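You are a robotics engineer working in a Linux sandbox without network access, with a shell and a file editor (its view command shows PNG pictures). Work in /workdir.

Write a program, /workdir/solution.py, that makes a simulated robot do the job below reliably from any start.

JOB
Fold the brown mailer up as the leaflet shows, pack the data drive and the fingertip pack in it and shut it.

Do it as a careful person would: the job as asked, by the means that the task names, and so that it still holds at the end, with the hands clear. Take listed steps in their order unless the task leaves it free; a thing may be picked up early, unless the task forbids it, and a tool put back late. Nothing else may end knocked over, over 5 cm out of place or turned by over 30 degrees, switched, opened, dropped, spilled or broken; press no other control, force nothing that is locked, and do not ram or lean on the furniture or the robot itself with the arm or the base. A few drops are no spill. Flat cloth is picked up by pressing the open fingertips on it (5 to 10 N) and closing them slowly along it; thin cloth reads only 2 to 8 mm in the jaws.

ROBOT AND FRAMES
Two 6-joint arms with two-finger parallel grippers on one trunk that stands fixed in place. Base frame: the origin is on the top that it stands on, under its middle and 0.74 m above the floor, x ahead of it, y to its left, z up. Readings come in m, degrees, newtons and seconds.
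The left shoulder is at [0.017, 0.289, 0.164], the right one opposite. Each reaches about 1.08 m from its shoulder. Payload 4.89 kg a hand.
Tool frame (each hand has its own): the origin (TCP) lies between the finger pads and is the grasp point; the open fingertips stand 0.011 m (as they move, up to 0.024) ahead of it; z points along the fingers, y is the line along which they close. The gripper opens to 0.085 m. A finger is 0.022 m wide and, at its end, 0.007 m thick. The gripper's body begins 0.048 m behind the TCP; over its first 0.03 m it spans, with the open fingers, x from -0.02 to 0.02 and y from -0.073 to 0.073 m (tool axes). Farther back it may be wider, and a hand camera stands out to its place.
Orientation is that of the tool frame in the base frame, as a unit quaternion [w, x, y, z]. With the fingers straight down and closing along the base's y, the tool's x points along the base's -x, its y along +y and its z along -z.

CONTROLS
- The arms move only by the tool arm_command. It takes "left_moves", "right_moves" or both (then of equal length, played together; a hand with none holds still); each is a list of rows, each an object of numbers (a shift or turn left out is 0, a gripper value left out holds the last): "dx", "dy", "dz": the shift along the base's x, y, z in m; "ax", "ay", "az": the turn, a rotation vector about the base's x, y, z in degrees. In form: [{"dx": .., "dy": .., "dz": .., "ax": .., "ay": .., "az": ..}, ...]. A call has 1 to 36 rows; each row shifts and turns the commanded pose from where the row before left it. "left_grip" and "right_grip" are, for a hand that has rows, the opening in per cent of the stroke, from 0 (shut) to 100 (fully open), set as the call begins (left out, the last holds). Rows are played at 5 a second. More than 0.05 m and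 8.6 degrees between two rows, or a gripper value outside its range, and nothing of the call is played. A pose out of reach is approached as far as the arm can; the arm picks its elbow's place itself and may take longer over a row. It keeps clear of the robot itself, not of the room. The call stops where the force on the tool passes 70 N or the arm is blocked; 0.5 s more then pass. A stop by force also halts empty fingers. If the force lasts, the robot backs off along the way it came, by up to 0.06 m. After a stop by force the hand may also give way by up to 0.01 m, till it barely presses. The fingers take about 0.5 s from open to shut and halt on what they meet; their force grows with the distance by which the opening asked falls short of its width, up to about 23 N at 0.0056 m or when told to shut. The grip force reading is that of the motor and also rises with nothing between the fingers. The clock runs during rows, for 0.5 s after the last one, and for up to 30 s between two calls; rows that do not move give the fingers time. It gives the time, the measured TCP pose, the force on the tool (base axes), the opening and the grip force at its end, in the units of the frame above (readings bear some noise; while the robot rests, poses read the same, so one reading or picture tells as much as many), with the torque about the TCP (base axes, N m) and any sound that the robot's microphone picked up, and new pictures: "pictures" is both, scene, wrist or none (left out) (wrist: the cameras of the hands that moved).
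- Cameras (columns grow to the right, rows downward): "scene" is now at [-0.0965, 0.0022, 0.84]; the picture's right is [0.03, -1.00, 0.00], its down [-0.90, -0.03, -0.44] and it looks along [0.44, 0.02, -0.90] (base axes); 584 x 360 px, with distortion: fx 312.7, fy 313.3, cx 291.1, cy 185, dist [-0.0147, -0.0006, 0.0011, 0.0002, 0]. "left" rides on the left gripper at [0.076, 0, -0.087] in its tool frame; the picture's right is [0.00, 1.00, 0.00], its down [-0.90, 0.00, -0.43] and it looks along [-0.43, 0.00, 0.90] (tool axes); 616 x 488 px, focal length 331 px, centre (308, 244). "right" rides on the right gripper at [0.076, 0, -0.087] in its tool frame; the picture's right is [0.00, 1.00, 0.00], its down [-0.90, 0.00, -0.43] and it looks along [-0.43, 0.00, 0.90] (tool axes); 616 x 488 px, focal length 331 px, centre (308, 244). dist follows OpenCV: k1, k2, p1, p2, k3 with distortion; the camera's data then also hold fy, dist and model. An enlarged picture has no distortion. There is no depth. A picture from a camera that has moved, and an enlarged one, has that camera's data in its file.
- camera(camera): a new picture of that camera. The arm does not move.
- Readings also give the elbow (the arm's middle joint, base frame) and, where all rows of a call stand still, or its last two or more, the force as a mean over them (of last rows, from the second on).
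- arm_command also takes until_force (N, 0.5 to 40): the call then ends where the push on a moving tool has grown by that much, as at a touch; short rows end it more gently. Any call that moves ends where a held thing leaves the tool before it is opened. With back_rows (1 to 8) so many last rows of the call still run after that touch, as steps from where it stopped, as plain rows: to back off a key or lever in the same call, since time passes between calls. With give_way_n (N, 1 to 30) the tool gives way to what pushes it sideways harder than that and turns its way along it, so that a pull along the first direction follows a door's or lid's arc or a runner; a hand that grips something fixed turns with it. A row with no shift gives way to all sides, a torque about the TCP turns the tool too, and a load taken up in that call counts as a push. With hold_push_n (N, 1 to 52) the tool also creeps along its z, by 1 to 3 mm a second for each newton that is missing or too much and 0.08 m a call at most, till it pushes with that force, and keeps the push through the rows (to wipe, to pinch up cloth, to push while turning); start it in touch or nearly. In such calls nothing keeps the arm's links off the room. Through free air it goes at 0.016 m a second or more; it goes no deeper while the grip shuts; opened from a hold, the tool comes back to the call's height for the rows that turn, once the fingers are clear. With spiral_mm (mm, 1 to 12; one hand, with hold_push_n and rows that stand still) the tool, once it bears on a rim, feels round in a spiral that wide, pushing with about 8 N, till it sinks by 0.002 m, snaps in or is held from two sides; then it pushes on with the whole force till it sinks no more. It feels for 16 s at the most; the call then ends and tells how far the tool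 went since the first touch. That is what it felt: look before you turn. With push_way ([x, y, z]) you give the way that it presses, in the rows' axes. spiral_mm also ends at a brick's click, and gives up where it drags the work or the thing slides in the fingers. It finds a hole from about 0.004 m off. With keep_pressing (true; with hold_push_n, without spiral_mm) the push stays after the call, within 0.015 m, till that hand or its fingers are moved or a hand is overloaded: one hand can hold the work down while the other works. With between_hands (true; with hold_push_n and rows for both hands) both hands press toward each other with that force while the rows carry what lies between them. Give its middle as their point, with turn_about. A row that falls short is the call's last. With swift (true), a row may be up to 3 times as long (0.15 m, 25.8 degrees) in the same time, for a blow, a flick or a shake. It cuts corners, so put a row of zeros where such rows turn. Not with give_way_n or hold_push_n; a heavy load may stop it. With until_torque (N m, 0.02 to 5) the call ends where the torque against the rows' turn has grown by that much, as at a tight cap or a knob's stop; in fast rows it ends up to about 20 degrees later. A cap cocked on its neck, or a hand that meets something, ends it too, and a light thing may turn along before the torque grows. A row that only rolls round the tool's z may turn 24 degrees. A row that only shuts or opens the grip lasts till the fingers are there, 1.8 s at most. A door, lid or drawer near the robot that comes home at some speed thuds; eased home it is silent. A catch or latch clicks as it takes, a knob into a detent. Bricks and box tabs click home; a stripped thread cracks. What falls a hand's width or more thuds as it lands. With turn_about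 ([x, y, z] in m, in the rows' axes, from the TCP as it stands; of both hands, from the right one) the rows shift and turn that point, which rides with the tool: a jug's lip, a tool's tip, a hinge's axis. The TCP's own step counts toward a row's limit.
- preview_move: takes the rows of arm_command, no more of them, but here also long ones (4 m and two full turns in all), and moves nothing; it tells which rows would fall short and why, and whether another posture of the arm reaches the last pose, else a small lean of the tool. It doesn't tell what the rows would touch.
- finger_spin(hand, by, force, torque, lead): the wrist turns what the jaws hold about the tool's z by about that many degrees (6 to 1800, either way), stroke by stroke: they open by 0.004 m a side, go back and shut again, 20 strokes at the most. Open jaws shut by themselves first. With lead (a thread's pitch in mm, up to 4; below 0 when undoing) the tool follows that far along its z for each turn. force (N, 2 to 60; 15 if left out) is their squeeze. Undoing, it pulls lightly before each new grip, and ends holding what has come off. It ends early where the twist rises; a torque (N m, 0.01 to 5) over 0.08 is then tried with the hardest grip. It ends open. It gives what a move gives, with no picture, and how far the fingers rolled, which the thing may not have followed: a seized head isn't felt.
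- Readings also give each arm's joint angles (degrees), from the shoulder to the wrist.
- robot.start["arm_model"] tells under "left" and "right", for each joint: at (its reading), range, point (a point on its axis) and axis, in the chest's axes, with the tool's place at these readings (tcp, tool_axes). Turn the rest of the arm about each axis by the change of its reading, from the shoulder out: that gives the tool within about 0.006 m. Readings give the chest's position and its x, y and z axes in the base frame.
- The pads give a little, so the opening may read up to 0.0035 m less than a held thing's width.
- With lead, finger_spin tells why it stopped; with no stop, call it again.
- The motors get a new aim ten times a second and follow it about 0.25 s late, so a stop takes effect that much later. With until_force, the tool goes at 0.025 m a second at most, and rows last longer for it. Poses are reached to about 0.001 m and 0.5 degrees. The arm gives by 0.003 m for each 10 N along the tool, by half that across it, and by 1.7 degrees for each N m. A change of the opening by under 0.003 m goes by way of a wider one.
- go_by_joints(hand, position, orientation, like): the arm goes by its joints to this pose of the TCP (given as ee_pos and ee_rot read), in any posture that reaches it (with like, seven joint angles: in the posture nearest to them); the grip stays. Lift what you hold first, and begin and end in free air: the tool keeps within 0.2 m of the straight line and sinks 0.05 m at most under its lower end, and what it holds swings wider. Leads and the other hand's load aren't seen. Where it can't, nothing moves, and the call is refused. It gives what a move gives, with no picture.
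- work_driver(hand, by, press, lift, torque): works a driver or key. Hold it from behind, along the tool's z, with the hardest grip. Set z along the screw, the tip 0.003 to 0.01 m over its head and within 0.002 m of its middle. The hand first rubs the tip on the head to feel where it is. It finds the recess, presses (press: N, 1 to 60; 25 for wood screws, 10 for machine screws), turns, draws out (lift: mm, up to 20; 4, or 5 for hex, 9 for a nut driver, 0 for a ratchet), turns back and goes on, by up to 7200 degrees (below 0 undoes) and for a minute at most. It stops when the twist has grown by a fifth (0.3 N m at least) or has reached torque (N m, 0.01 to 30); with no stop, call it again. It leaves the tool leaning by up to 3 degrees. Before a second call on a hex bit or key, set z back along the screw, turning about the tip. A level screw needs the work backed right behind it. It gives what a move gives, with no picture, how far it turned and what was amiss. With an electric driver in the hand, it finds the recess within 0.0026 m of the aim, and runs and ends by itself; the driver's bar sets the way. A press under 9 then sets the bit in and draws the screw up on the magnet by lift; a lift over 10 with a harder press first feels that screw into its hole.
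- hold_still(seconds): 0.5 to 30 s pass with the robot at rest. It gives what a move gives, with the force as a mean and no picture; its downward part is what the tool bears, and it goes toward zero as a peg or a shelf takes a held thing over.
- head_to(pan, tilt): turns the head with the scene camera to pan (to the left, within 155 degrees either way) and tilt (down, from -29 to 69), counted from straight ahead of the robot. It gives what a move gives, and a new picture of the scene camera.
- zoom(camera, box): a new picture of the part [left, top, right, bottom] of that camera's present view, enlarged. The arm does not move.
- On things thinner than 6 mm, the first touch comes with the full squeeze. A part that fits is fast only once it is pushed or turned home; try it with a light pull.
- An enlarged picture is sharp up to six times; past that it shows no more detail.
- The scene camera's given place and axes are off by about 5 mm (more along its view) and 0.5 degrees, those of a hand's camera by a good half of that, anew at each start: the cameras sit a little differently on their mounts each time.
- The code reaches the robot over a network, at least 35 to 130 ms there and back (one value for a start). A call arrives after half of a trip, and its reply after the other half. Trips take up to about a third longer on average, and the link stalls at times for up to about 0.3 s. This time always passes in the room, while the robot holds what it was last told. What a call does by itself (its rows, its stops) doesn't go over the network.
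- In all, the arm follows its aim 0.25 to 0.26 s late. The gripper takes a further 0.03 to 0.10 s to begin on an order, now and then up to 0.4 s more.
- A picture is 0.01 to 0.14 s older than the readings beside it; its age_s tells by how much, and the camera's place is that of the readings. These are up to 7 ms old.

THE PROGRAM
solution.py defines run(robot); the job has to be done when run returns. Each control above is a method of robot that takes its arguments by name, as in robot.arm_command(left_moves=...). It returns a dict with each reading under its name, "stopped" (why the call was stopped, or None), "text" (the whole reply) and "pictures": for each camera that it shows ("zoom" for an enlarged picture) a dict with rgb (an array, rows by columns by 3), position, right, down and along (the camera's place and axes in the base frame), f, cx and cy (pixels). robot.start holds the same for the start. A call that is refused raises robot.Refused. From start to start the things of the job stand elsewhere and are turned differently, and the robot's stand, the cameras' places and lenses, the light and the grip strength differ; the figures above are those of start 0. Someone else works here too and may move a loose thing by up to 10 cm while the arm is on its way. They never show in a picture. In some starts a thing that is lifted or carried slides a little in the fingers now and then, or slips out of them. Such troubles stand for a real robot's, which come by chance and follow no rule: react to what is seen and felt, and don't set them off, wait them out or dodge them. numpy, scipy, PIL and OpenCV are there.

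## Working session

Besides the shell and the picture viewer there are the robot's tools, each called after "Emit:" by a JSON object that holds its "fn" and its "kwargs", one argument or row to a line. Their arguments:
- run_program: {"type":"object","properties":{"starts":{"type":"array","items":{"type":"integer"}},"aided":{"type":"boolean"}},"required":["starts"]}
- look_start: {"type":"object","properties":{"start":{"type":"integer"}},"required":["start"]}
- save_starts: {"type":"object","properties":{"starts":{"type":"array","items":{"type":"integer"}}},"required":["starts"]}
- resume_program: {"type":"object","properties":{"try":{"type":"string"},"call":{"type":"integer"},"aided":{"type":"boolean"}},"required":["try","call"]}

Start 0 reads:
time: 0.0
left_ee_pos: [0.5482, 0.1196, 0.2974]
left_ee_rot: [0.0, 0.0, 1.0, 0.0]
left_force: [-0.5, 0.2, 0.5]
left_moment: [-0.01, 0.0, -0.02]
left_finger_gap: 0.085
left_grip_force: 0.1
left_joint angles: [18.1, 9.1, 0.0, 87.3, 96.5, 90.0, 18.1]
left_elbow: [0.1247, 0.3932, 0.5853]
right_ee_pos: [0.6573, -0.3792, 0.3083]
right_ee_rot: [0.0, 0.0, 1.0, -0.001]
right_force: [-0.4, 0.8, 0.5]
right_moment: [0.01, 0.01, -0.01]
right_finger_gap: 0.0853
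right_grip_force: 0.0
right_joint angles: [-9.0, 12.6, 0.0, 81.6, 94.2, 90.1, -9.0]
right_elbow: [0.151, -0.4256, 0.5758]
chest position: [0.0, -0.0, 0.1641]
chest axes: [[1.0, -0.0002, 0.0], [0.0002, 1.0, 0.0], [0.0, 0.0, 1.0]]
head pan, tilt: [2.0, 63.9]
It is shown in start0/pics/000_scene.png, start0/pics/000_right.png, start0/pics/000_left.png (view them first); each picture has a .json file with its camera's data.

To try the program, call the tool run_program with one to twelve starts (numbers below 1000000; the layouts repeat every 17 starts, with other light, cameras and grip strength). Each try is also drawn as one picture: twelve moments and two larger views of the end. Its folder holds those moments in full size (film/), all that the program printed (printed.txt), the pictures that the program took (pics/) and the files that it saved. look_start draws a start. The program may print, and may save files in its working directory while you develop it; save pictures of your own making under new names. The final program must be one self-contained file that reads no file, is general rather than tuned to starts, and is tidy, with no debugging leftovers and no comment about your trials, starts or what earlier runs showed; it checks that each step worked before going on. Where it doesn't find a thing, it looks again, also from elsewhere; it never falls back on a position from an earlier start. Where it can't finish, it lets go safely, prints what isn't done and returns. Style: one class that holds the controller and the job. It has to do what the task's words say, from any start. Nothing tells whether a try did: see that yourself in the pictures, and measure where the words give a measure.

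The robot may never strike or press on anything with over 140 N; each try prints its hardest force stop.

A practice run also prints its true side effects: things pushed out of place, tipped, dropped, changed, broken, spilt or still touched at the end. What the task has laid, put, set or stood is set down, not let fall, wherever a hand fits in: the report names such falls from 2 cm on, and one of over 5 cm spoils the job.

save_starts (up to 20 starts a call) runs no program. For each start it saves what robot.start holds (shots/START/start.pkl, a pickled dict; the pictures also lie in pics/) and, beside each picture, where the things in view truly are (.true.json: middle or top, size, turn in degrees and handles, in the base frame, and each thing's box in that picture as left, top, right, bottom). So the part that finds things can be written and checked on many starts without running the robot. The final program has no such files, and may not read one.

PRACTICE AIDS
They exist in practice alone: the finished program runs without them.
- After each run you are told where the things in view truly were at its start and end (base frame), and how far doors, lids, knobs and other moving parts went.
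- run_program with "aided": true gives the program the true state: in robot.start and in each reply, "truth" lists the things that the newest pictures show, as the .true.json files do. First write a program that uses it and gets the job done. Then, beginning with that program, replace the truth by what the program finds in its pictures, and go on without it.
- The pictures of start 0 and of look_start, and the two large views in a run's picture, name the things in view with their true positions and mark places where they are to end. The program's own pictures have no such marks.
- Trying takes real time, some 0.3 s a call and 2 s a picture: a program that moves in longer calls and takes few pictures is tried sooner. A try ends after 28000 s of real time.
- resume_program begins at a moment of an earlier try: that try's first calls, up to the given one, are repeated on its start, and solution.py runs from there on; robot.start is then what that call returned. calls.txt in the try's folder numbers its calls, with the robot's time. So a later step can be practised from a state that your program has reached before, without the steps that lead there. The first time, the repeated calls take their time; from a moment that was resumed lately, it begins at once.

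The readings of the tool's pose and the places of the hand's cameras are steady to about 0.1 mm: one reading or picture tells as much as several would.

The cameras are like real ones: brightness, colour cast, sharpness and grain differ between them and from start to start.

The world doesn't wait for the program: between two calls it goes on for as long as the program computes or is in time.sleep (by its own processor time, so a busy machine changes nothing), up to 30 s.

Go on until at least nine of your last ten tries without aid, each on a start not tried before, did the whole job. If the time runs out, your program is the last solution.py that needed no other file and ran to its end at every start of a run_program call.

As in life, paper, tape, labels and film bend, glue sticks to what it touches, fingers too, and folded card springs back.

```bash
cd /workdir; ls -laR . | head -50; cat start0/pics/*.json; nproc; free -g; python3 -V; pip list 2>/dev/null
```

```text
.:
total 16
drwxr-xr-x  4 agent agent 4096 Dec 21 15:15 .
drwxr-xr-x 22 root  root  4096 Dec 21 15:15 ..
drwxr-xr-x  2 agent agent 4096 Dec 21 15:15 pics
drwxr-xr-x  3 agent agent 4096 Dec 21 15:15 start0

./pics:
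total 8
drwxr-xr-x 2 agent agent 4096 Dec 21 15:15 .
drwxr-xr-x 4 agent agent 4096 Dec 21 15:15 ..

./start0:
total 12
drwxr-xr-x 3 agent agent 4096 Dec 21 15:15 .
drwxr-xr-x 4 agent agent 4096 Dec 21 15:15 ..
drwxr-xr-x 2 agent agent 4096 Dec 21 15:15 pics

./start0/pics:
total 1088
drwxr-xr-x 2 agent agent   4096 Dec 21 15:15 .
drwxr-xr-x 3 agent agent   4096 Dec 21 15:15 ..
-rw-r--r-- 1 agent agent    197 Jan  1  1970 000_left.json
-rw-r--r-- 1 agent agent 391555 Jan  1  1970 000_left.png
-rw-r--r-- 1 agent agent    197 Jan  1  1970 000_right.json
-rw-r--r-- 1 agent agent 420914 Jan  1  1970 000_right.png
-rw-r--r-- 1 agent agent    275 Jan  1  1970 000_scene.json
-rw-r--r-- 1 agent agent 277870 Jan  1  1970 000_scene.png
{"position": [0.4712, 0.1197, 0.3851], "right": [-0.0007, 1.0, -0.0013], "down": [0.9023, 0.0012, 0.4312], "along": [0.4312, -0.0008, -0.9023], "f": 330.7, "cx": 308.0, "cy": 244.0, "age_s": 0.117}{"position": [0.5806, -0.3797, 0.3947], "right": [-0.0008, 1.0, -0.0027], "down": [0.9022, 0.0018, 0.4314], "along": [0.4314, -0.002, -0.9022], "f": 330.7, "cx": 308.0, "cy": 244.0, "age_s": 0.095}{"position": [-0.0965, 0.0022, 0.84], "right": [0.0349, -0.9994, 0.0], "down": [-0.8974, -0.0314, -0.4401], "along": [0.4398, 0.0154, -0.898], "f": 312.7, "cx": 291.1, "cy": 185.0, "fy": 313.3, "dist": [-0.0147, -0.0006, 0.0011, 0.0002, 0], "model": "radial", "age_s": 0.092}2
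               total        used        free      shared  buff/cache   available
Mem:               3           0           3           0           0           3
Swap:              0           0           0
Python 3.13.15
```

View /workdir/start0/pics/000_scene.png

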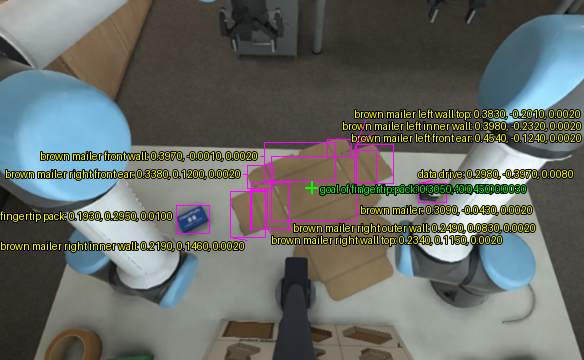

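View /workdir/start0/pics/000_left.png

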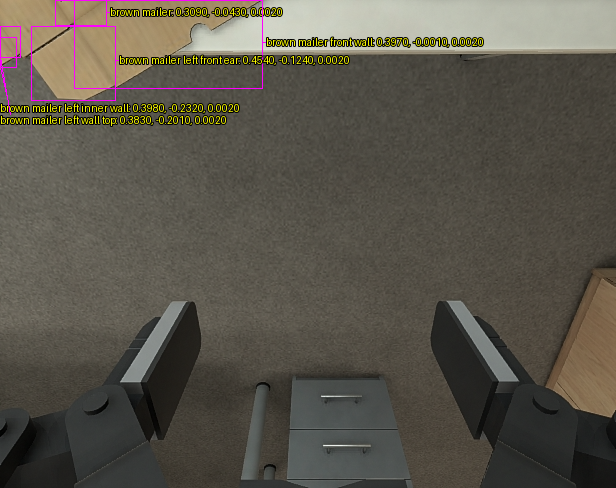

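View /workdir/start0/pics/000_right.png

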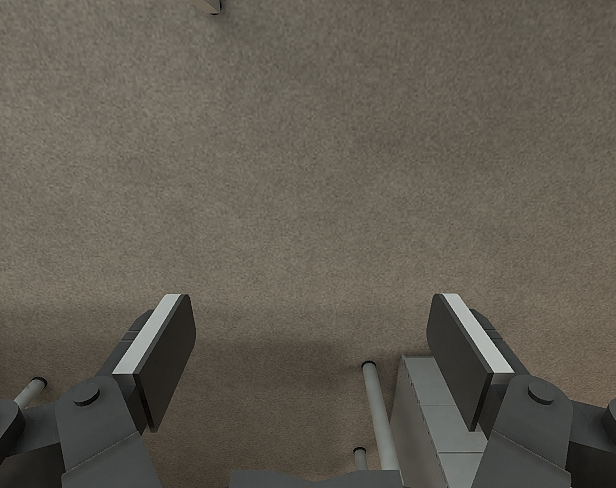

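Emit:
{"fn": "save_starts", "kwargs": {
  "starts": [0,1,2,3,4,5,6,7,8,9,10,11,12,13,14,15,16]
}}

```text
shots/0: start.pkl, pics/000_scene.true.json, pics/000_right.true.json, pics/000_left.true.json
shots/1: start.pkl, pics/000_scene.true.json, pics/000_right.true.json, pics/000_left.true.json
shots/2: start.pkl, pics/000_scene.true.json, pics/000_right.true.json, pics/000_left.true.json
shots/3: start.pkl, pics/000_scene.true.json, pics/000_right.true.json, pics/000_left.true.json
shots/4: start.pkl, pics/000_scene.true.json, pics/000_right.true.json, pics/000_left.true.json
shots/5: start.pkl, pics/000_scene.true.json, pics/000_right.true.json, pics/000_left.true.json
shots/6: start.pkl, pics/000_scene.true.json, pics/000_right.true.json, pics/000_left.true.json
shots/7: start.pkl, pics/000_scene.true.json, pics/000_right.true.json, pics/000_left.true.json
shots/8: start.pkl, pics/000_scene.true.json, pics/000_right.true.json, pics/000_left.true.json
shots/9: start.pkl, pics/000_scene.true.json, pics/000_right.true.json, pics/000_left.true.json
shots/10: start.pkl, pics/000_scene.true.json, pics/000_right.true.json, pics/000_left.true.json
shots/11: start.pkl, pics/000_scene.true.json, pics/000_right.true.json, pics/000_left.true.json
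shots/12: start.pkl, pics/000_scene.true.json, pics/000_right.true.json, pics/000_left.true.json
shots/13: start.pkl, pics/000_scene.true.json, pics/000_right.true.json, pics/000_left.true.json
shots/14: start.pkl, pics/000_scene.true.json, pics/000_right.true.json, pics/000_left.true.json
shots/15: start.pkl, pics/000_scene.true.json, pics/000_right.true.json, pics/000_left.true.json
shots/16: start.pkl, pics/000_scene.true.json, pics/000_right.true.json, pics/000_left.true.json
```

```bash
cd /workdir; ls -R shots/0; cat shots/0/pics/000_scene.true.json; python3 -c "
import pickle
d=pickle.load(open('shots/0/start.pkl','rb'))
for k,v in d.items():
    if k!='pictures': print(k,':',v)
for k,v in d['pictures'].items(): print(k,{a:(b if a!='rgb' else b.shape) for a,b in v.items()})
"; python3 -c "import cv2,numpy,scipy;print(cv2.__version__,numpy.__version__,scipy.__version__)"; python3 -c "import mujoco"; python3 -c "import matplotlib"
```

```text
shots/0:
pics
start.pkl

shots/0/pics:
000_left.json
000_left.png
000_left.true.json
000_right.json
000_right.png
000_right.true.json
000_scene.json
000_scene.png
000_scene.true.json
{"time_s": 0.0, "things": [{"name": "brown mailer", "centre": [0.309, -0.043, 0.002], "size": [0.216, 0.133, 0.003], "yaw": 115.0, "tilt": 0, "foot_top_z": [0.0, 0.003], "box": [271, 156, 356, 221]}, {"name": "data drive", "centre": [0.298, -0.397, 0.008], "size": [0.088, 0.052, 0.016], "yaw": 86.0, "tilt": 0, "foot_top_z": [0.0, 0.016], "box": [418, 183, 446, 202]}, {"name": "brown mailer inside", "top": [0.305, -0.045, 0.003], "size": [0.172, 0.106], "yaw": 115.0}, {"name": "fingertip pack", "centre": [0.193, 0.295, 0.01], "size": [0.075, 0.048, 0.02], "yaw": -58.0, "tilt": 0, "foot_top_z": [0.0, 0.02], "box": [176, 205, 209, 233]}, {"name": "brown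 mailer front wall", "centre": [0.397, -0.001, 0.002], "moves": "turns", "axis": [0.43, -0.9, 0.0], "pivot": [0.369, -0.015, 0.002], "now": 0.0, "shut_open": [90.0, 0.0], "box": [264, 142, 335, 181]}, {"name": "brown mailer right front ear", "centre": [0.338, 0.12, 0.002], "handles": [[0.324, 0.141, 0.002]], "moves": "turns", "axis": [0.9, 0.43, 0.0], "pivot": [0.353, 0.094, 0.002], "now": -0.0, "shut_open": [90.0, 0.0], "box": [247, 165, 272, 188]}, {"name": "brown mailer left front ear", "centre": [0.454, -0.124, 0.002], "handles": [[0.461, -0.148, 0.002]], "moves": "turns", "axis": [-0.9, -0.43, 0.0], "pivot": [0.443, -0.096, 0.002], "now": -0.0, "shut_open": [90.0, 0.0], "box": [327, 139, 351, 156]}, {"name": "brown mailer right outer wall", "centre": [0.249, 0.083, 0.002], "moves": "turns", "axis": [0.9, 0.43, 0.0], "pivot": [0.262, 0.055, 0.002], "now": 0.0, "shut_open": [90.0, 0.0], "box": [251, 182, 289, 229]}, {"name": "brown mailer left inner wall", "centre": [0.398, -0.232, 0.002], "handles": [[0.408, -0.253, 0.002]], "moves": "turns", "axis": [-0.9, -0.43, 0.0], "pivot": [0.385, -0.204, 0.002], "now": 0.0, "shut_open": [90.0, 0.0], "box": [356, 144, 393, 183]}, {"name": "brown mailer right wall top", "centre": [0.234, 0.115, 0.002], "moves": "turns", "axis": [0.9, 0.43, 0.0], "pivot": [0.235, 0.112, 0.002], "now": 0.0, "shut_open": [90.0, 0.0], "box": [250, 190, 267, 229]}, {"name": "brown mailer right inner wall", "centre": [0.219, 0.146, 0.002], "handles": [[0.209, 0.167, 0.002]], "moves": "turns", "axis": [0.9, 0.43, 0.0], "pivot": [0.232, 0.118, 0.002], "now": 0.0, "shut_open": [90.0, 0.0], "box": [230, 191, 265, 237]}, {"name": "brown mailer left wall top", "centre": [0.383, -0.201, 0.002], "moves": "turns", "axis": [-0.9, -0.43, 0.0], "pivot": [0.382, -0.198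, 0.002], "now": 0.0, "shut_open": [90.0, 0.0], "box": [354, 150, 376, 183]}]}stopped : None
text : time: 0.0
left_ee_pos: [0.5482, 0.1196, 0.2974]
left_ee_rot: [0.0, 0.0, 1.0, 0.0]
left_force: [-0.5, 0.2, 0.5]
left_moment: [-0.01, 0.0, -0.02]
left_finger_gap: 0.085
left_grip_force: 0.1
left_joint angles: [18.1, 9.1, 0.0, 87.3, 96.5, 90.0, 18.1]
left_elbow: [0.1247, 0.3932, 0.5853]
right_ee_pos: [0.6573, -0.3792, 0.3083]
right_ee_rot: [0.0, 0.0, 1.0, -0.001]
right_force: [-0.4, 0.8, 0.5]
right_moment: [0.01, 0.01, -0.01]
right_finger_gap: 0.0853
right_grip_force: 0.0
right_joint angles: [-9.0, 12.6, 0.0, 81.6, 94.2, 90.1, -9.0]
right_elbow: [0.151, -0.4256, 0.5758]
chest position: [0.0, -0.0, 0.1641]
chest axes: [[1.0, -0.0002, 0.0], [0.0002, 1.0, 0.0], [0.0, 0.0, 1.0]]
head pan, tilt: [2.0, 63.9]
time : 0.0
left_ee_pos : [0.5482, 0.1196, 0.2974]
left_ee_rot : [0.0, 0.0, 1.0, 0.0]
left_force : [-0.5, 0.2, 0.5]
left_moment : [-0.01, 0.0, -0.02]
left_finger_gap : 0.085
left_grip_force : 0.1
left_joint angles : [18.1, 9.1, 0.0, 87.3, 96.5, 90.0, 18.1]
left_elbow : [0.1247, 0.3932, 0.5853]
right_ee_pos : [0.6573, -0.3792, 0.3083]
right_ee_rot : [0.0, 0.0, 1.0, -0.001]
right_force : [-0.4, 0.8, 0.5]
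right_moment : [0.01, 0.01, -0.01]
right_finger_gap : 0.0853
right_grip_force : 0.0
right_joint angles : [-9.0, 12.6, 0.0, 81.6, 94.2, 90.1, -9.0]
right_elbow : [0.151, -0.4256, 0.5758]
chest position : [0.0, -0.0, 0.1641]
chest axes : [[1.0, -0.0002, 0.0], [0.0002, 1.0, 0.0], [0.0, 0.0, 1.0]]
head pan, tilt : [2.0, 63.9]
arm_model : {'left': {'at': [18.05, 9.14, 0.0, 87.32, 96.48, 89.99, 18.05], 'range': [[-170.0, 170.0], [-95.0, 112.0], [0.0, 0.0], [2.0, 164.0], [-66.0, 273.0], [-170.0, 170.0], [-175.0, 175.0]], 'point': [[0.06, 0.42, 0.0], [0.0172, 0.2888, 0.0], [0.0172, 0.2888, 0.0], [0.122, 0.3924, 0.4196], [0.4924, 0.2717, 0.3755], [0.453, 0.151, 0.3755], [0.5481, 0.1199, 0.2755]], 'axis': [[0.0, 0.0, -1.0], [0.3099, 0.9508, 0.0], [0.0, 0.0, 0.0], [0.3099, 0.9508, 0.0], [-0.3099, -0.9508, 0.0], [0.9508, -0.3099, 0.0003], [-0.0002, 0.0003, 1.0]], 'slides': [False, False, False, False, False, False, False], 'tcp': [0.5481, 0.1199, 0.1335], 'tool_axes': [[-1.0, 0.0, -0.0002], [0.0, 1.0, -0.0003], [0.0002, -0.0003, -1.0]]}, 'right': {'at': [-8.98, 12.58, 0.0, 81.61, 94.23, 90.11, -8.98], 'range': [[-170.0, 170.0], [-95.0, 112.0], [0.0, 0.0], [2.0, 164.0], [-66.0, 273.0], [-170.0, 170.0], [-175.0, 175.0]], 'point': [[0.06, -0.42, 0.0], [0.0815, -0.2837, 0.0], [0.0815, -0.2837, 0.0], [0.1525, -0.4275, 0.4148], [0.5387, -0.4885, 0.3862], [0.5585, -0.3631, 0.3862], [0.6573, -0.3789, 0.2863]], 'axis': [[0.0, 0.0, 1.0], [0.156, 0.9878, 0.0], [0.0, 0.0, 0.0], [0.156, 0.9878, 0.0], [-0.156, -0.9878, 0.0], [-0.9878, 0.156, -0.0008], [0.0005, -0.0021, -1.0]], 'slides': [False, False, False, False, False, False, False], 'tcp': [0.6574, -0.3792, 0.1443], 'tool_axes': [[-1.0, -0.0002, -0.0005], [-0.0002, 1.0, -0.0021], [0.0005, -0.0021, -1.0]]}}
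scene {'position': array([-0.0965,  0.0022,  0.84  ]), 'right': array([ 0.0349, -0.9994,  0.    ]), 'down': array([-0.8974, -0.0314, -0.4401]), 'along': array([ 0.4398,  0.0154, -0.898 ]), 'f': 312.7, 'cx': 291.1, 'cy': 185.0, 'fy': 313.3, 'dist': array([-0.0147, -0.0006,  0.0011,  0.0002,  0.    ]), 'model': 'radial', 'age_s': 0.092, 'rgb': (360, 584, 3)}
right {'position': array([ 0.5806, -0.3797,  0.3947]), 'right': array([-8.0e-04,  1.0e+00, -2.7e-03]), 'down': array([0.9022, 0.0018, 0.4314]), 'along': array([ 0.4314, -0.002 , -0.9022]), 'f': 330.7, 'cx': 308.0, 'cy': 244.0, 'age_s': 0.095, 'rgb': (488, 616, 3)}
left {'position': array([0.4712, 0.1197, 0.3851]), 'right': array([-7.0e-04,  1.0e+00, -1.3e-03]), 'down': array([0.9023, 0.0012, 0.4312]), 'along': array([ 4.312e-01, -8.000e-04, -9.023e-01]), 'f': 330.7, 'cx': 308.0, 'cy': 244.0, 'age_s': 0.117, 'rgb': (488, 616, 3)}
4.12.0 2.3.5 1.16.1Traceback (most recent call last):
  File "<string>", line 1, in <module>
    import matplotlib
ModuleNotFoundError: No module named 'matplotlib'
```

```bash
cd /workdir; mkdir -p tmp; python3 -c "
import cv2,numpy as np
ims=[cv2.imread(f'shots/{i}/pics/000_scene.png') for i in range(17)]
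print([i.shape for i in ims])
ims=[cv2.resize(i,(584,360)) for i in ims]
ims.append(ims[0]*0)
for k in range(2):
    cv2.imwrite(f'tmp/all{k}.png',np.vstack([np.hstack(ims[9*k+3*r:9*k+3*r+3]) for r in range(3)]))
"
```

```text
[(360, 584, 3), (360, 584, 3), (360, 584, 3), (360, 584, 3), (360, 584, 3), (360, 584, 3), (360, 584, 3), (360, 584, 3), (360, 584, 3), (360, 584, 3), (360, 584, 3), (360, 584, 3), (360, 584, 3), (360, 584, 3), (360, 584, 3), (360, 584, 3), (360, 584, 3)]
```

View /workdir/tmp/all0.png

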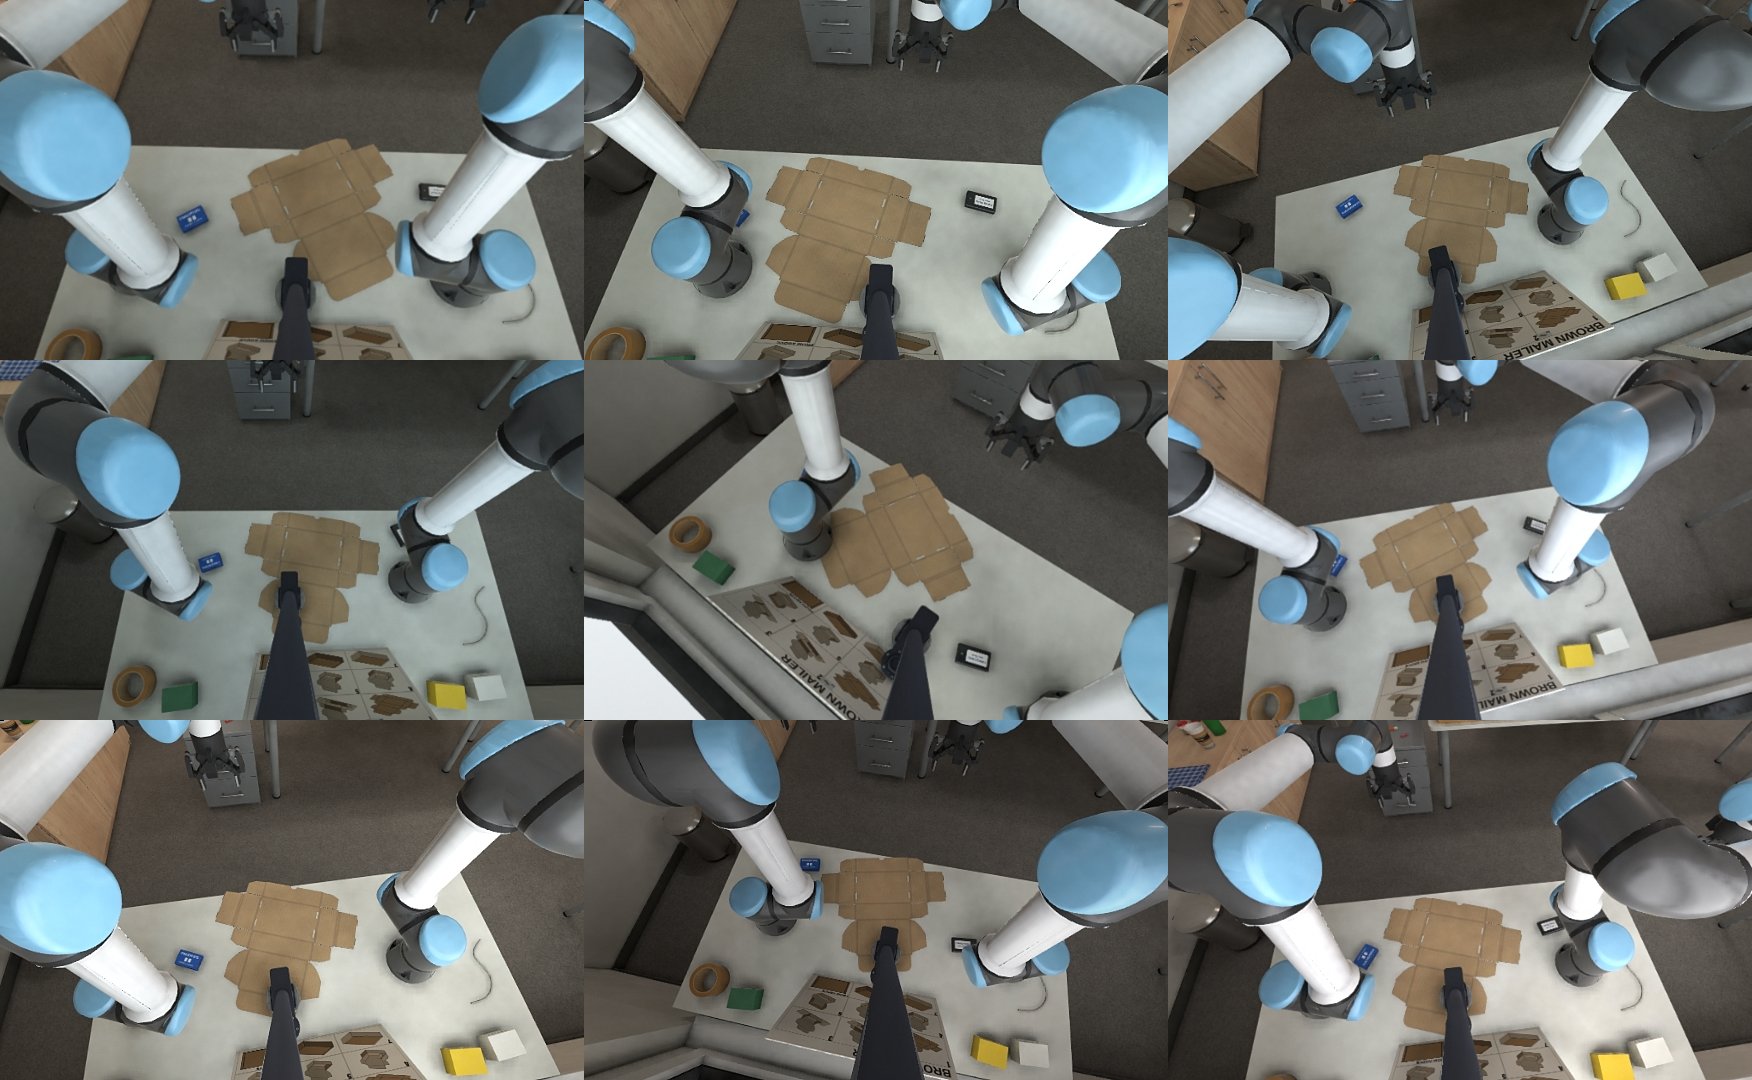

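View /workdir/tmp/all1.png

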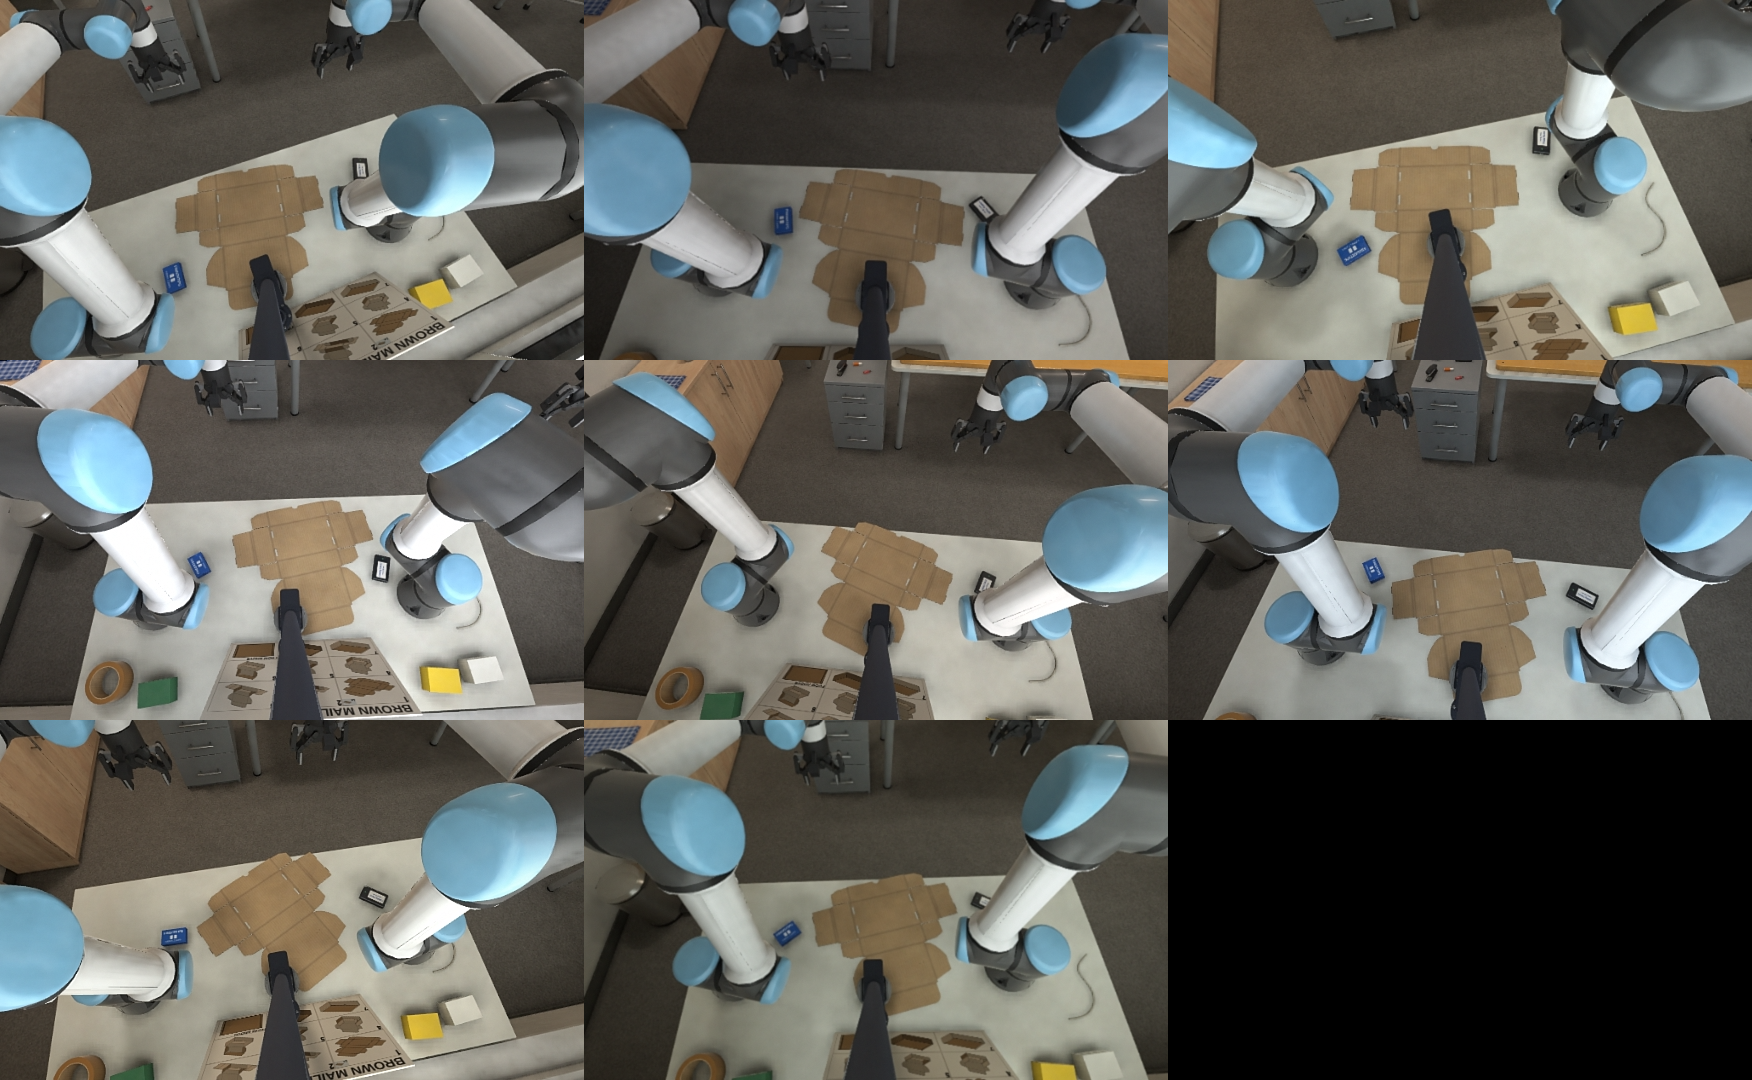

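```bash
cd /workdir; python3 -c "
import json,pickle
for i in range(17):
    d=pickle.load(open(f'shots/{i}/start.pkl','rb'))
    T={}
    for c in ['scene','left','right']:
        for t in json.load(open(f'shots/{i}/pics/000_{c}.true.json'))['things']: T[t['name']]=t
    print(i,d['left_ee_pos'],d['right_ee_pos'],d['head pan, tilt'],d['pictures']['scene']['position'],d['chest position'], d['arm_model']['left']['point'][0])
    for n in ['brown mailer','data drive','fingertip pack']:
        if n in T: print('    ',n,T[n]['centre'],T[n]['size'],T[n]['yaw'])
    print('     ',[n for n in T if 'mailer' not in n], len(T))
names={}
for i in range(17):
    for c in ['scene','left','right']:
        for t in json.load(open(f'shots/{i}/pics/000_{c}.true.json'))['things']: names[t['name']]=(i,t)
for n,v in names.items(): print(v)
"; python3 -c "import mujoco; print(mujoco.__version__)"
```

```text
0 [0.5482, 0.1196, 0.2974] [0.6573, -0.3792, 0.3083] [2.0, 63.9] [-0.0965  0.0022  0.84  ] [0.0, -0.0, 0.1641] [0.06, 0.42, 0.0]
     brown mailer [0.309, -0.043, 0.002] [0.216, 0.133, 0.003] 115.0
     data drive [0.298, -0.397, 0.008] [0.088, 0.052, 0.016] 86.0
     fingertip pack [0.193, 0.295, 0.01] [0.075, 0.048, 0.02] -58.0
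      ['data drive', 'fingertip pack'] 12
1 [0.2812, 0.8983, 0.3158] [0.5563, -0.0723, 0.2653] [3.7, 62.5] [-0.0947  0.0042  0.8416] [0.0001, -0.0002, 0.164] [0.06, 0.42, 0.0]
     brown mailer [0.269, 0.108, 0.002] [0.216, 0.133, 0.003] 76.0
     data drive [0.294, -0.283, 0.008] [0.088, 0.052, 0.016] 77.0
     fingertip pack [0.216, 0.434, 0.01] [0.075, 0.048, 0.02] -118.0
      ['data drive', 'fingertip pack'] 10
2 [0.3877, -0.0252, 0.3364] [0.2613, -0.9052, 0.318] [-16.5, 63.9] [-0.0991 -0.0181  0.84  ] [-0.0001, 0.0002, 0.1641] [0.06, 0.42, 0.0]
     brown mailer [0.278, -0.135, 0.002] [0.216, 0.133, 0.003] 64.0
     fingertip pack [0.318, 0.262, 0.01] [0.075, 0.048, 0.02] 113.0
      ['fingertip pack', 'piece of cord'] 15
3 [0.5602, 0.029, 0.3387] [0.2547, -0.9049, 0.2991] [-0.1, 70.2] [-1.048e-01 -1.000e-04  8.335e-01] [0.0003, 0.0001, 0.1638] [0.06, 0.42, 0.0]
     brown mailer [0.184, -0.084, 0.002] [0.216, 0.133, 0.003] 80.0
     data drive [0.236, -0.417, 0.008] [0.088, 0.052, 0.016] 20.0
     fingertip pack [0.13, 0.278, 0.01] [0.075, 0.048, 0.02] 111.0
      ['data drive', 'fingertip pack'] 5
4 [0.2081, 0.914, 0.315] [0.4712, 0.0588, 0.2554] [36.8, 67.3] [-0.1126  0.0354  0.8363] [-0.0, 0.0001, 0.1638] [0.06, 0.42, 0.0]
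     brown mailer [0.297, 0.178, 0.002] [0.216, 0.133, 0.003] 60.0
     data drive [0.06, -0.16, 0.008] [0.088, 0.052, 0.016] 110.0
     fingertip pack [0.237, 0.571, 0.01] [0.075, 0.048, 0.02] -157.0
      ['data drive', 'fingertip pack'] 16
5 [0.3776, 0.8471, 0.2673] [0.5502, -0.1098, 0.2529] [-10.3, 69.4] [-0.1046 -0.0101  0.8343] [-0.0001, 0.0, 0.1638] [0.06, 0.42, 0.0]
     brown mailer [0.227, 0.051, 0.002] [0.216, 0.133, 0.003] 108.0
     data drive [0.226, -0.377, 0.008] [0.088, 0.052, 0.016] 58.0
     fingertip pack [0.207, 0.379, 0.01] [0.075, 0.048, 0.02] 145.0
      ['data drive', 'fingertip pack'] 9
6 [0.5532, 0.0924, 0.3343] [0.3264, -0.8744, 0.3095] [-8.8, 63.9] [-0.0972 -0.0097  0.8399] [-0.0, -0.0, 0.164] [0.06, 0.42, 0.0]
     brown mailer [0.261, -0.047, 0.002] [0.216, 0.133, 0.003] 70.0
     fingertip pack [0.162, 0.283, 0.01] [0.075, 0.048, 0.02] -114.0
      ['fingertip pack'] 8
7 [0.6258, 0.4096, 0.3126] [0.5537, -0.0899, 0.2975] [10.6, 70.8] [-0.1065  0.0101  0.8329] [-0.0001, -0.0001, 0.164] [0.06, 0.42, 0.0]
     brown mailer [0.25, 0.056, 0.002] [0.216, 0.133, 0.003] 102.0
     data drive [0.082, -0.269, 0.008] [0.088, 0.052, 0.016] -84.0
     fingertip pack [0.288, 0.357, 0.01] [0.075, 0.048, 0.02] -80.0
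      ['data drive', 'fingertip pack'] 9
8 [0.6168, 0.1368, 0.2483] [0.265, -0.7274, 0.2651] [-7.0, 63.5] [-0.0964 -0.0078  0.8404] [0.0001, 0.0002, 0.1641] [0.06, 0.42, 0.0]
     brown mailer [0.213, -0.011, 0.002] [0.216, 0.133, 0.003] 72.0
     data drive [0.203, -0.366, 0.008] [0.088, 0.052, 0.016] -79.0
     fingertip pack [0.166, 0.289, 0.01] [0.075, 0.048, 0.02] 148.0
      ['data drive', 'fingertip pack', 'piece of cord'] 10
9 [0.6402, 0.0957, 0.2357] [0.4591, -0.3801, 0.2859] [-21.5, 63.2] [-0.1    -0.0236  0.8408] [-0.0001, 0.0001, 0.164] [0.06, 0.42, 0.0]
     brown mailer [0.278, -0.025, 0.002] [0.216, 0.133, 0.003] 79.0
     data drive [0.257, -0.428, 0.008] [0.088, 0.052, 0.016] -23.0
     fingertip pack [0.127, 0.248, 0.01] [0.075, 0.048, 0.02] -178.0
      ['data drive', 'fingertip pack'] 13
10 [0.522, 0.2051, 0.2556] [0.6411, -0.4017, 0.2676] [2.2, 63.2] [-0.0956  0.0025  0.8408] [-0.0, 0.0, 0.1639] [0.06, 0.42, 0.0]
     brown mailer [0.24, -0.012, 0.002] [0.216, 0.133, 0.003] 82.0
     data drive [0.251, -0.317, 0.008] [0.088, 0.052, 0.016] -144.0
     fingertip pack [0.199, 0.273, 0.01] [0.075, 0.048, 0.02] -169.0
      ['data drive', 'fingertip pack'] 10
11 [0.4421, 0.5636, 0.2968] [0.2837, -0.7375, 0.3154] [-13.0, 71.7] [-0.1082 -0.0119  0.8321] [-0.0, -0.0, 0.1641] [0.06, 0.42, 0.0]
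     brown mailer [0.17, -0.001, 0.002] [0.216, 0.133, 0.003] 79.0
     data drive [0.241, -0.348, 0.008] [0.088, 0.052, 0.016] 160.0
     fingertip pack [0.04, 0.245, 0.01] [0.075, 0.048, 0.02] 109.0
      ['data drive', 'fingertip pack'] 4
12 [0.613, 0.1793, 0.2449] [0.3935, -0.6651, 0.3776] [-2.4, 67.6] [-0.1013 -0.0025  0.836 ] [0.0001, 0.0, 0.164] [0.06, 0.42, 0.0]
     brown mailer [0.277, -0.054, 0.002] [0.216, 0.133, 0.003] 100.0
     data drive [0.153, -0.307, 0.008] [0.088, 0.052, 0.016] -16.0
     fingertip pack [0.187, 0.296, 0.01] [0.075, 0.048, 0.02] 29.0
      ['data drive', 'fingertip pack'] 9
13 [0.4188, 0.8072, 0.3249] [0.5449, -0.2443, 0.2846] [5.6, 63.3] [-0.0959  0.0064  0.8407] [0.0, -0.0001, 0.164] [0.06, 0.42, 0.0]
     brown mailer [0.251, -0.004, 0.002] [0.216, 0.133, 0.003] 70.0
     data drive [0.196, -0.36, 0.008] [0.088, 0.052, 0.016] -24.0
      ['data drive'] 5
14 [0.6209, 0.2985, 0.3171] [0.6446, -0.2878, 0.2766] [6.5, 58.8] [-0.0907  0.0079  0.8459] [0.0, -0.0001, 0.1638] [0.06, 0.42, 0.0]
     brown mailer [0.258, 0.024, 0.002] [0.216, 0.133, 0.003] 106.0
     data drive [0.272, -0.331, 0.008] [0.088, 0.052, 0.016] 65.0
     fingertip pack [0.284, 0.338, 0.01] [0.075, 0.048, 0.02] -145.0
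      ['data drive', 'fingertip pack'] 6
15 [0.5018, 0.2508, 0.3385] [0.5277, -0.1902, 0.328] [-10.2, 67.3] [-0.1017 -0.0104  0.8364] [0.0, 0.0, 0.164] [0.06, 0.42, 0.0]
     brown mailer [0.281, 0.009, 0.002] [0.216, 0.133, 0.003] 118.0
     data drive [0.227, -0.351, 0.008] [0.088, 0.052, 0.016] 53.0
     fingertip pack [0.2, 0.316, 0.01] [0.075, 0.048, 0.02] -92.0
      ['data drive', 'fingertip pack'] 11
16 [0.6189, 0.1428, 0.2378] [0.6325, -0.4223, 0.3137] [-1.7, 65.8] [-0.0988 -0.0018  0.8379] [-0.0001, 0.0001, 0.1641] [0.06, 0.42, 0.0]
     brown mailer [0.255, -0.044, 0.002] [0.216, 0.133, 0.003] 102.0
     data drive [0.276, -0.39, 0.008] [0.088, 0.052, 0.016] 60.0
     fingertip pack [0.19, 0.277, 0.01] [0.075, 0.048, 0.02] -52.0
      ['data drive', 'fingertip pack'] 6
(16, {'name': 'brown mailer', 'centre': [0.255, -0.044, 0.002], 'size': [0.216, 0.133, 0.003], 'yaw': 102.0, 'tilt': 0, 'foot_top_z': [0.0, 0.003]})
(16, {'name': 'data drive', 'centre': [0.276, -0.39, 0.008], 'size': [0.088, 0.052, 0.016], 'yaw': 60.0, 'tilt': 0, 'foot_top_z': [0.0, 0.016]})
(16, {'name': 'brown mailer inside', 'top': [0.251, -0.045, 0.003], 'size': [0.172, 0.106], 'yaw': 102.0})
(16, {'name': 'fingertip pack', 'centre': [0.19, 0.277, 0.01], 'size': [0.075, 0.048, 0.02], 'yaw': -52.0, 'tilt': 0, 'foot_top_z': [0.0, 0.02]})
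(16, {'name': 'brown mailer front wall', 'centre': [0.351, -0.023, 0.002], 'moves': 'turns', 'axis': [0.21, -0.98, 0.0], 'pivot': [0.32, -0.03, 0.002], 'now': 0.0, 'shut_open': [90.0, 0.0]})
(16, {'name': 'brown mailer right front ear', 'centre': [0.321, 0.108, 0.002], 'handles': [[0.312, 0.132, 0.002]], 'moves': 'turns', 'axis': [0.98, 0.21, 0.0], 'pivot': [0.329, 0.08, 0.002], 'now': -0.0, 'shut_open': [90.0, 0.0]})
(15, {'name': 'brown mailer left front ear', 'centre': [0.429, -0.065, 0.002], 'handles': [[0.437, -0.089, 0.002]], 'moves': 'turns', 'axis': [-0.88, -0.47, 0.0], 'pivot': [0.417, -0.038, 0.002], 'now': -0.0, 'shut_open': [90.0, 0.0], 'box': [390, 21, 461, 91]})
(12, {'name': 'brown mailer right outer wall', 'centre': [0.252, 0.084, 0.002], 'moves': 'turns', 'axis': [0.98, 0.18, 0.0], 'pivot': [0.258, 0.053, 0.002], 'now': 0.0, 'shut_open': [90.0, 0.0]})
(15, {'name': 'brown mailer left inner wall', 'centre': [0.378, -0.176, 0.002], 'handles': [[0.389, -0.196, 0.002]], 'moves': 'turns', 'axis': [-0.88, -0.47, 0.0], 'pivot': [0.364, -0.148, 0.002], 'now': 0.0, 'shut_open': [90.0, 0.0], 'box': [289, 0, 377, 80]})
(12, {'name': 'brown mailer right wall top', 'centre': [0.246, 0.118, 0.002], 'moves': 'turns', 'axis': [0.98, 0.18, 0.0], 'pivot': [0.247, 0.115, 0.002], 'now': 0.0, 'shut_open': [90.0, 0.0]})
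(12, {'name': 'brown mailer right inner wall', 'centre': [0.24, 0.152, 0.002], 'handles': [[0.236, 0.175, 0.002]], 'moves': 'turns', 'axis': [0.98, 0.18, 0.0], 'pivot': [0.245, 0.121, 0.002], 'now': 0.0, 'shut_open': [90.0, 0.0]})
(15, {'name': 'brown mailer left wall top', 'centre': [0.362, -0.146, 0.002], 'moves': 'turns', 'axis': [-0.88, -0.47, 0.0], 'pivot': [0.361, -0.142, 0.002], 'now': 0.0, 'shut_open': [90.0, 0.0], 'box': [358, 0, 383, 54]})
(15, {'name': 'brown mailer left outer wall', 'centre': [0.346, -0.115, 0.002], 'moves': 'turns', 'axis': [-0.88, -0.47, 0.0], 'pivot': [0.331, -0.087, 0.002], 'now': 0.0, 'shut_open': [90.0, 0.0], 'box': [365, 0, 441, 54]})
(10, {'name': 'brown mailer right back ear', 'centre': [0.163, 0.135, 0.002], 'handles': [[0.171, 0.159, 0.002]], 'moves': 'turns', 'axis': [0.99, -0.14, 0.0], 'pivot': [0.157, 0.105, 0.002], 'now': 0.0, 'shut_open': [90.0, 0.0]})
(4, {'name': 'brown mailer back wall', 'centre': [0.212, 0.227, 0.002], 'moves': 'turns', 'axis': [0.5, 0.87, 0.0], 'pivot': [0.239, 0.211, 0.002], 'now': -0.0, 'shut_open': [90.0, 0.0]})
(2, {'name': 'brown mailer right lid wing', 'centre': [0.154, 0.059, 0.002], 'handles': [[0.151, 0.086, 0.002]], 'moves': 'turns', 'axis': [0.9, -0.44, 0.0], 'pivot': [0.147, 0.037, 0.002], 'now': 0.0, 'shut_open': [90.0, 0.0]})
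(2, {'name': 'brown mailer lid', 'centre': [0.103, -0.05, 0.002], 'moves': 'turns', 'axis': [0.44, 0.9, 0.0], 'pivot': [0.162, -0.078, 0.002], 'now': -0.0, 'shut_open': [90.0, 0.0]})
(8, {'name': 'piece of cord', 'centre': [-0.016, -0.584, 0.003], 'corners': [[0.09, -0.63, 0.003], [-0.095, -0.51, 0.003], [-0.089, -0.558, 0.003], [0.09, -0.63, 0.003]], 'top_z': 0.003})
(15, {'name': 'brown mailer left back ear', 'centre': [0.258, -0.155, 0.002], 'handles': [[0.273, -0.175, 0.002]], 'moves': 'turns', 'axis': [-0.88, -0.47, 0.0], 'pivot': [0.242, -0.13, 0.002], 'now': 0.0, 'shut_open': [90.0, 0.0]})
3.10.0
```

```bash
cd /workdir; cat > solution.py <<'EOF'
import os, numpy as np
def run(robot):
    print(os.getcwd(), os.listdir('.'), [m for m in dir(robot) if not m.startswith('_')])
    r = robot.head_to(pan=0, tilt=69)
    print(r['text'])
    robot.zoom(camera='scene', box=[190,250,420,360])
    r = robot.head_to(pan=150, tilt=69)
    r = robot.head_to(pan=-90, tilt=69)
    r = robot.head_to(pan=-150, tilt=55)
    print(r['text'])
EOF
```

```text
(no output)
```

Emit:
{"fn": "run_program", "kwargs": {
  "starts": [4],
  "aided": true
}}

```text
start 4: the program ran to its end; ended at 11 s after 5 calls; force stops 0; side effects: none; picture: runs/002_start4/film.png
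truly, at the start (base frame, m): brown mailer middle [0.297, 0.178, 0.002], turned 60.0 degrees; data drive middle [0.06, -0.16, 0.008], turned 110.0 degrees; brown mailer inside top [0.293, 0.18, 0.003], turned 60.0 degrees; fingertip pack middle [0.237, 0.571, 0.01], turned -157.0 degrees; brown mailer front wall middle [0.381, 0.129, 0.002], turned to 0.0 degrees (shut 90.0, open 0.0); brown mailer left front ear middle [0.313, 0.012, 0.002], turned to -0.0 degrees (shut 90.0, open 0.0); brown mailer right front ear middle [0.448, 0.246, 0.002], turned to -0.0 degrees (shut 90.0, open 0.0); brown mailer left outer wall middle [0.227, 0.056, 0.002], turned to 0.0 degrees (shut 90.0, open 0.0); brown mailer right outer wall middle [0.367, 0.299, 0.002], turned to 0.0 degrees (shut 90.0, open 0.0); brown mailer left wall top middle [0.209, 0.026, 0.002], turned to 0.0 degrees (shut 90.0, open 0.0); brown mailer right wall top middle [0.384, 0.329, 0.002], turned to 0.0 degrees (shut 90.0, open 0.0); brown mailer left inner wall middle [0.192, -0.004, 0.002], turned to 0.0 degrees (shut 90.0, open 0.0); brown mailer right inner wall middle [0.401, 0.359, 0.002], turned to 0.0 degrees (shut 90.0, open 0.0); brown mailer back wall middle [0.212, 0.227, 0.002], turned to -0.0 degrees (shut 90.0, open 0.0); brown mailer left back ear middle [0.146, 0.109, 0.002], turned to 0.0 degrees (shut 90.0, open 0.0); brown mailer right back ear middle [0.28, 0.343, 0.002], turned to 0.0 degrees (shut 90.0, open 0.0)
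truly, at the end (base frame, m): brown mailer middle [0.297, 0.178, 0.002], turned 60.0 degrees; data drive middle [0.06, -0.16, 0.008], turned 110.0 degrees; fingertip pack middle [0.237, 0.571, 0.01], turned -157.0 degrees; brown mailer front wall middle [0.381, 0.129, 0.002], turned to 0.0 degrees (shut 90.0, open 0.0); brown mailer left front ear middle [0.313, 0.012, 0.002], turned to -0.0 degrees (shut 90.0, open 0.0); brown mailer right front ear middle [0.448, 0.246, 0.002], turned to -0.0 degrees (shut 90.0, open 0.0); brown mailer right outer wall middle [0.367, 0.299, 0.002], turned to 0.0 degrees (shut 90.0, open 0.0); brown mailer right wall top middle [0.384, 0.329, 0.002], turned to 0.0 degrees (shut 90.0, open 0.0); brown mailer right inner wall middle [0.401, 0.359, 0.002], turned to 0.0 degrees (shut 90.0, open 0.0)
truly, parts that move: brown mailer front wall turns from 90 (shut) to 0 (open) degrees: 0 at the start, 0 to 0 on the way, 0 at the end; brown mailer left front ear turns from 90 (shut) to 0 (open) degrees: -0 at the start, -0 to -0 on the way, -0 at the end; brown mailer right front ear turns from 90 (shut) to 0 (open) degrees: -0 at the start, -0 to -0 on the way, -0 at the end; brown mailer left outer wall turns from 90 (shut) to 0 (open) degrees: 0 at the start, 0 to 0 on the way, 0 at the end; brown mailer right outer wall turns from 90 (shut) to 0 (open) degrees: 0 at the start, 0 to 0 on the way, 0 at the end; brown mailer left wall top turns from 90 (shut) to 0 (open) degrees: 0 at the start, 0 to 0 on the way, 0 at the end; brown mailer right wall top turns from 90 (shut) to 0 (open) degrees: 0 at the start, 0 to 0 on the way, 0 at the end; brown mailer left inner wall turns from 90 (shut) to 0 (open) degrees: 0 at the start, 0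 to 0 on the way, 0 at the end
/workdir/runs/002_start4 ['.link', 'solution.py', 'printed.txt', 'pics'] ['Refused', 'start']
time: 1.6
left_ee_pos: [0.2079, 0.9141, 0.315]
left_ee_rot: [0.0, 0.0, 1.0, 0.0]
left_force: [-0.6, -0.6, 0.0]
left_moment: [-0.01, 0.01, 0.01]
left_finger_gap: 0.0853
left_grip_force: 0.0
left_joint angles: [-88.4, 1.0, 0.0, 93.7, 94.7, 90.0, -88.4]
left_elbow: [0.0647, 0.4256, 0.5885]
right_ee_pos: [0.4712, 0.0589, 0.2554]
right_ee_rot: [0.0, 0.0, 1.0, 0.0]
right_force: [0.5, 0.0, -0.2]
right_moment: [-0.03, 0.0, -0.02]
right_finger_gap: 0.085
right_grip_force: 0.1
right_joint angles: [37.1, 18.0, 0.0, 82.5, 100.4, 90.0, 37.1]
right_elbow: [0.1607, -0.3351, 0.5678]
chest position: [-0.0, 0.0001, 0.1638]
chest axes: [[1.0, 0.0, 0.0], [0.0, 1.0, 0.0], [0.0, 0.0, 1.0]]
head pan, tilt: [0.0, 68.7]
time: 10.6
left_ee_pos: [0.2079, 0.9141, 0.315]
left_ee_rot: [0.0, 0.0, 1.0, 0.0]
left_force: [0.7, -0.7, -0.4]
left_moment: [-0.02, -0.01, 0.01]
left_finger_gap: 0.0853
left_grip_force: 0.0
left_joint angles: [-88.4, 1.0, 0.0, 93.7, 94.7, 90.0, -88.4]
left_elbow: [0.0647, 0.4256, 0.5885]
right_ee_pos: [0.4712, 0.0589, 0.2554]
right_ee_rot: [0.0, 0.0, 1.0, 0.0]
right_force: [-0.1, 0.5, 0.7]
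right_moment: [0.0, 0.06, 0.0]
right_finger_gap: 0.085
right_grip_force: 0.0
right_joint angles: [37.1, 18.0, 0.0, 82.5, 100.4, 90.0, 37.1]
right_elbow: [0.1607, -0.3351, 0.5678]
chest position: [-0.0, 0.0001, 0.1638]
chest axes: [[1.0, 0.0, 0.0], [0.0, 1.0, 0.0], [0.0, 0.0, 1.0]]
head pan, tilt: [-150.0, 54.9]
```

```bash
cd /workdir; ls -R runs/002_start4; cat runs/002_start4/calls.txt; python3 -c "
import cv2,glob,numpy as np
fs=sorted(glob.glob('runs/002_start4/pics/00[1-9]*.png'))
ims=[cv2.imread(f) for f in fs]; print([(f,i.shape) for f,i in zip(fs,ims)])
ims=[cv2.resize(i,(876,540)) for i in ims]
while len(ims)<6: ims.append(ims[0]*0)
cv2.imwrite('tmp/a.png',np.vstack([np.hstack(ims[2*r:2*r+2]) for r in range(3)]))
"
```

```text
runs/002_start4:
calls.txt
film
film.png
pics
printed.txt
solution.py

runs/002_start4/film:
00_0s.png
01_0s.png
02_2s.png
03_2s.png
04_5s.png
05_5s.png
06_9s.png
07_9s.png
08_11s.png
09_11s.png
10_11s.png
11_11s.png

runs/002_start4/pics:
000_left.json
000_left.png
000_right.json
000_right.png
000_scene.json
000_scene.png
001_scene.json
001_scene.png
002_zoom.json
002_zoom.png
003_scene.json
003_scene.png
004_scene.json
004_scene.png
005_scene.json
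005_scene.png
1 1.6 s head_to
2 1.7 s zoom
3 4.8 s head_to
4 8.8 s head_to
5 10.6 s head_to
[('runs/002_start4/pics/001_scene.png', (360, 584, 3)), ('runs/002_start4/pics/002_zoom.png', (359, 584, 3)), ('runs/002_start4/pics/003_scene.png', (360, 584, 3)), ('runs/002_start4/pics/004_scene.png', (360, 584, 3)), ('runs/002_start4/pics/005_scene.png', (360, 584, 3))]
```

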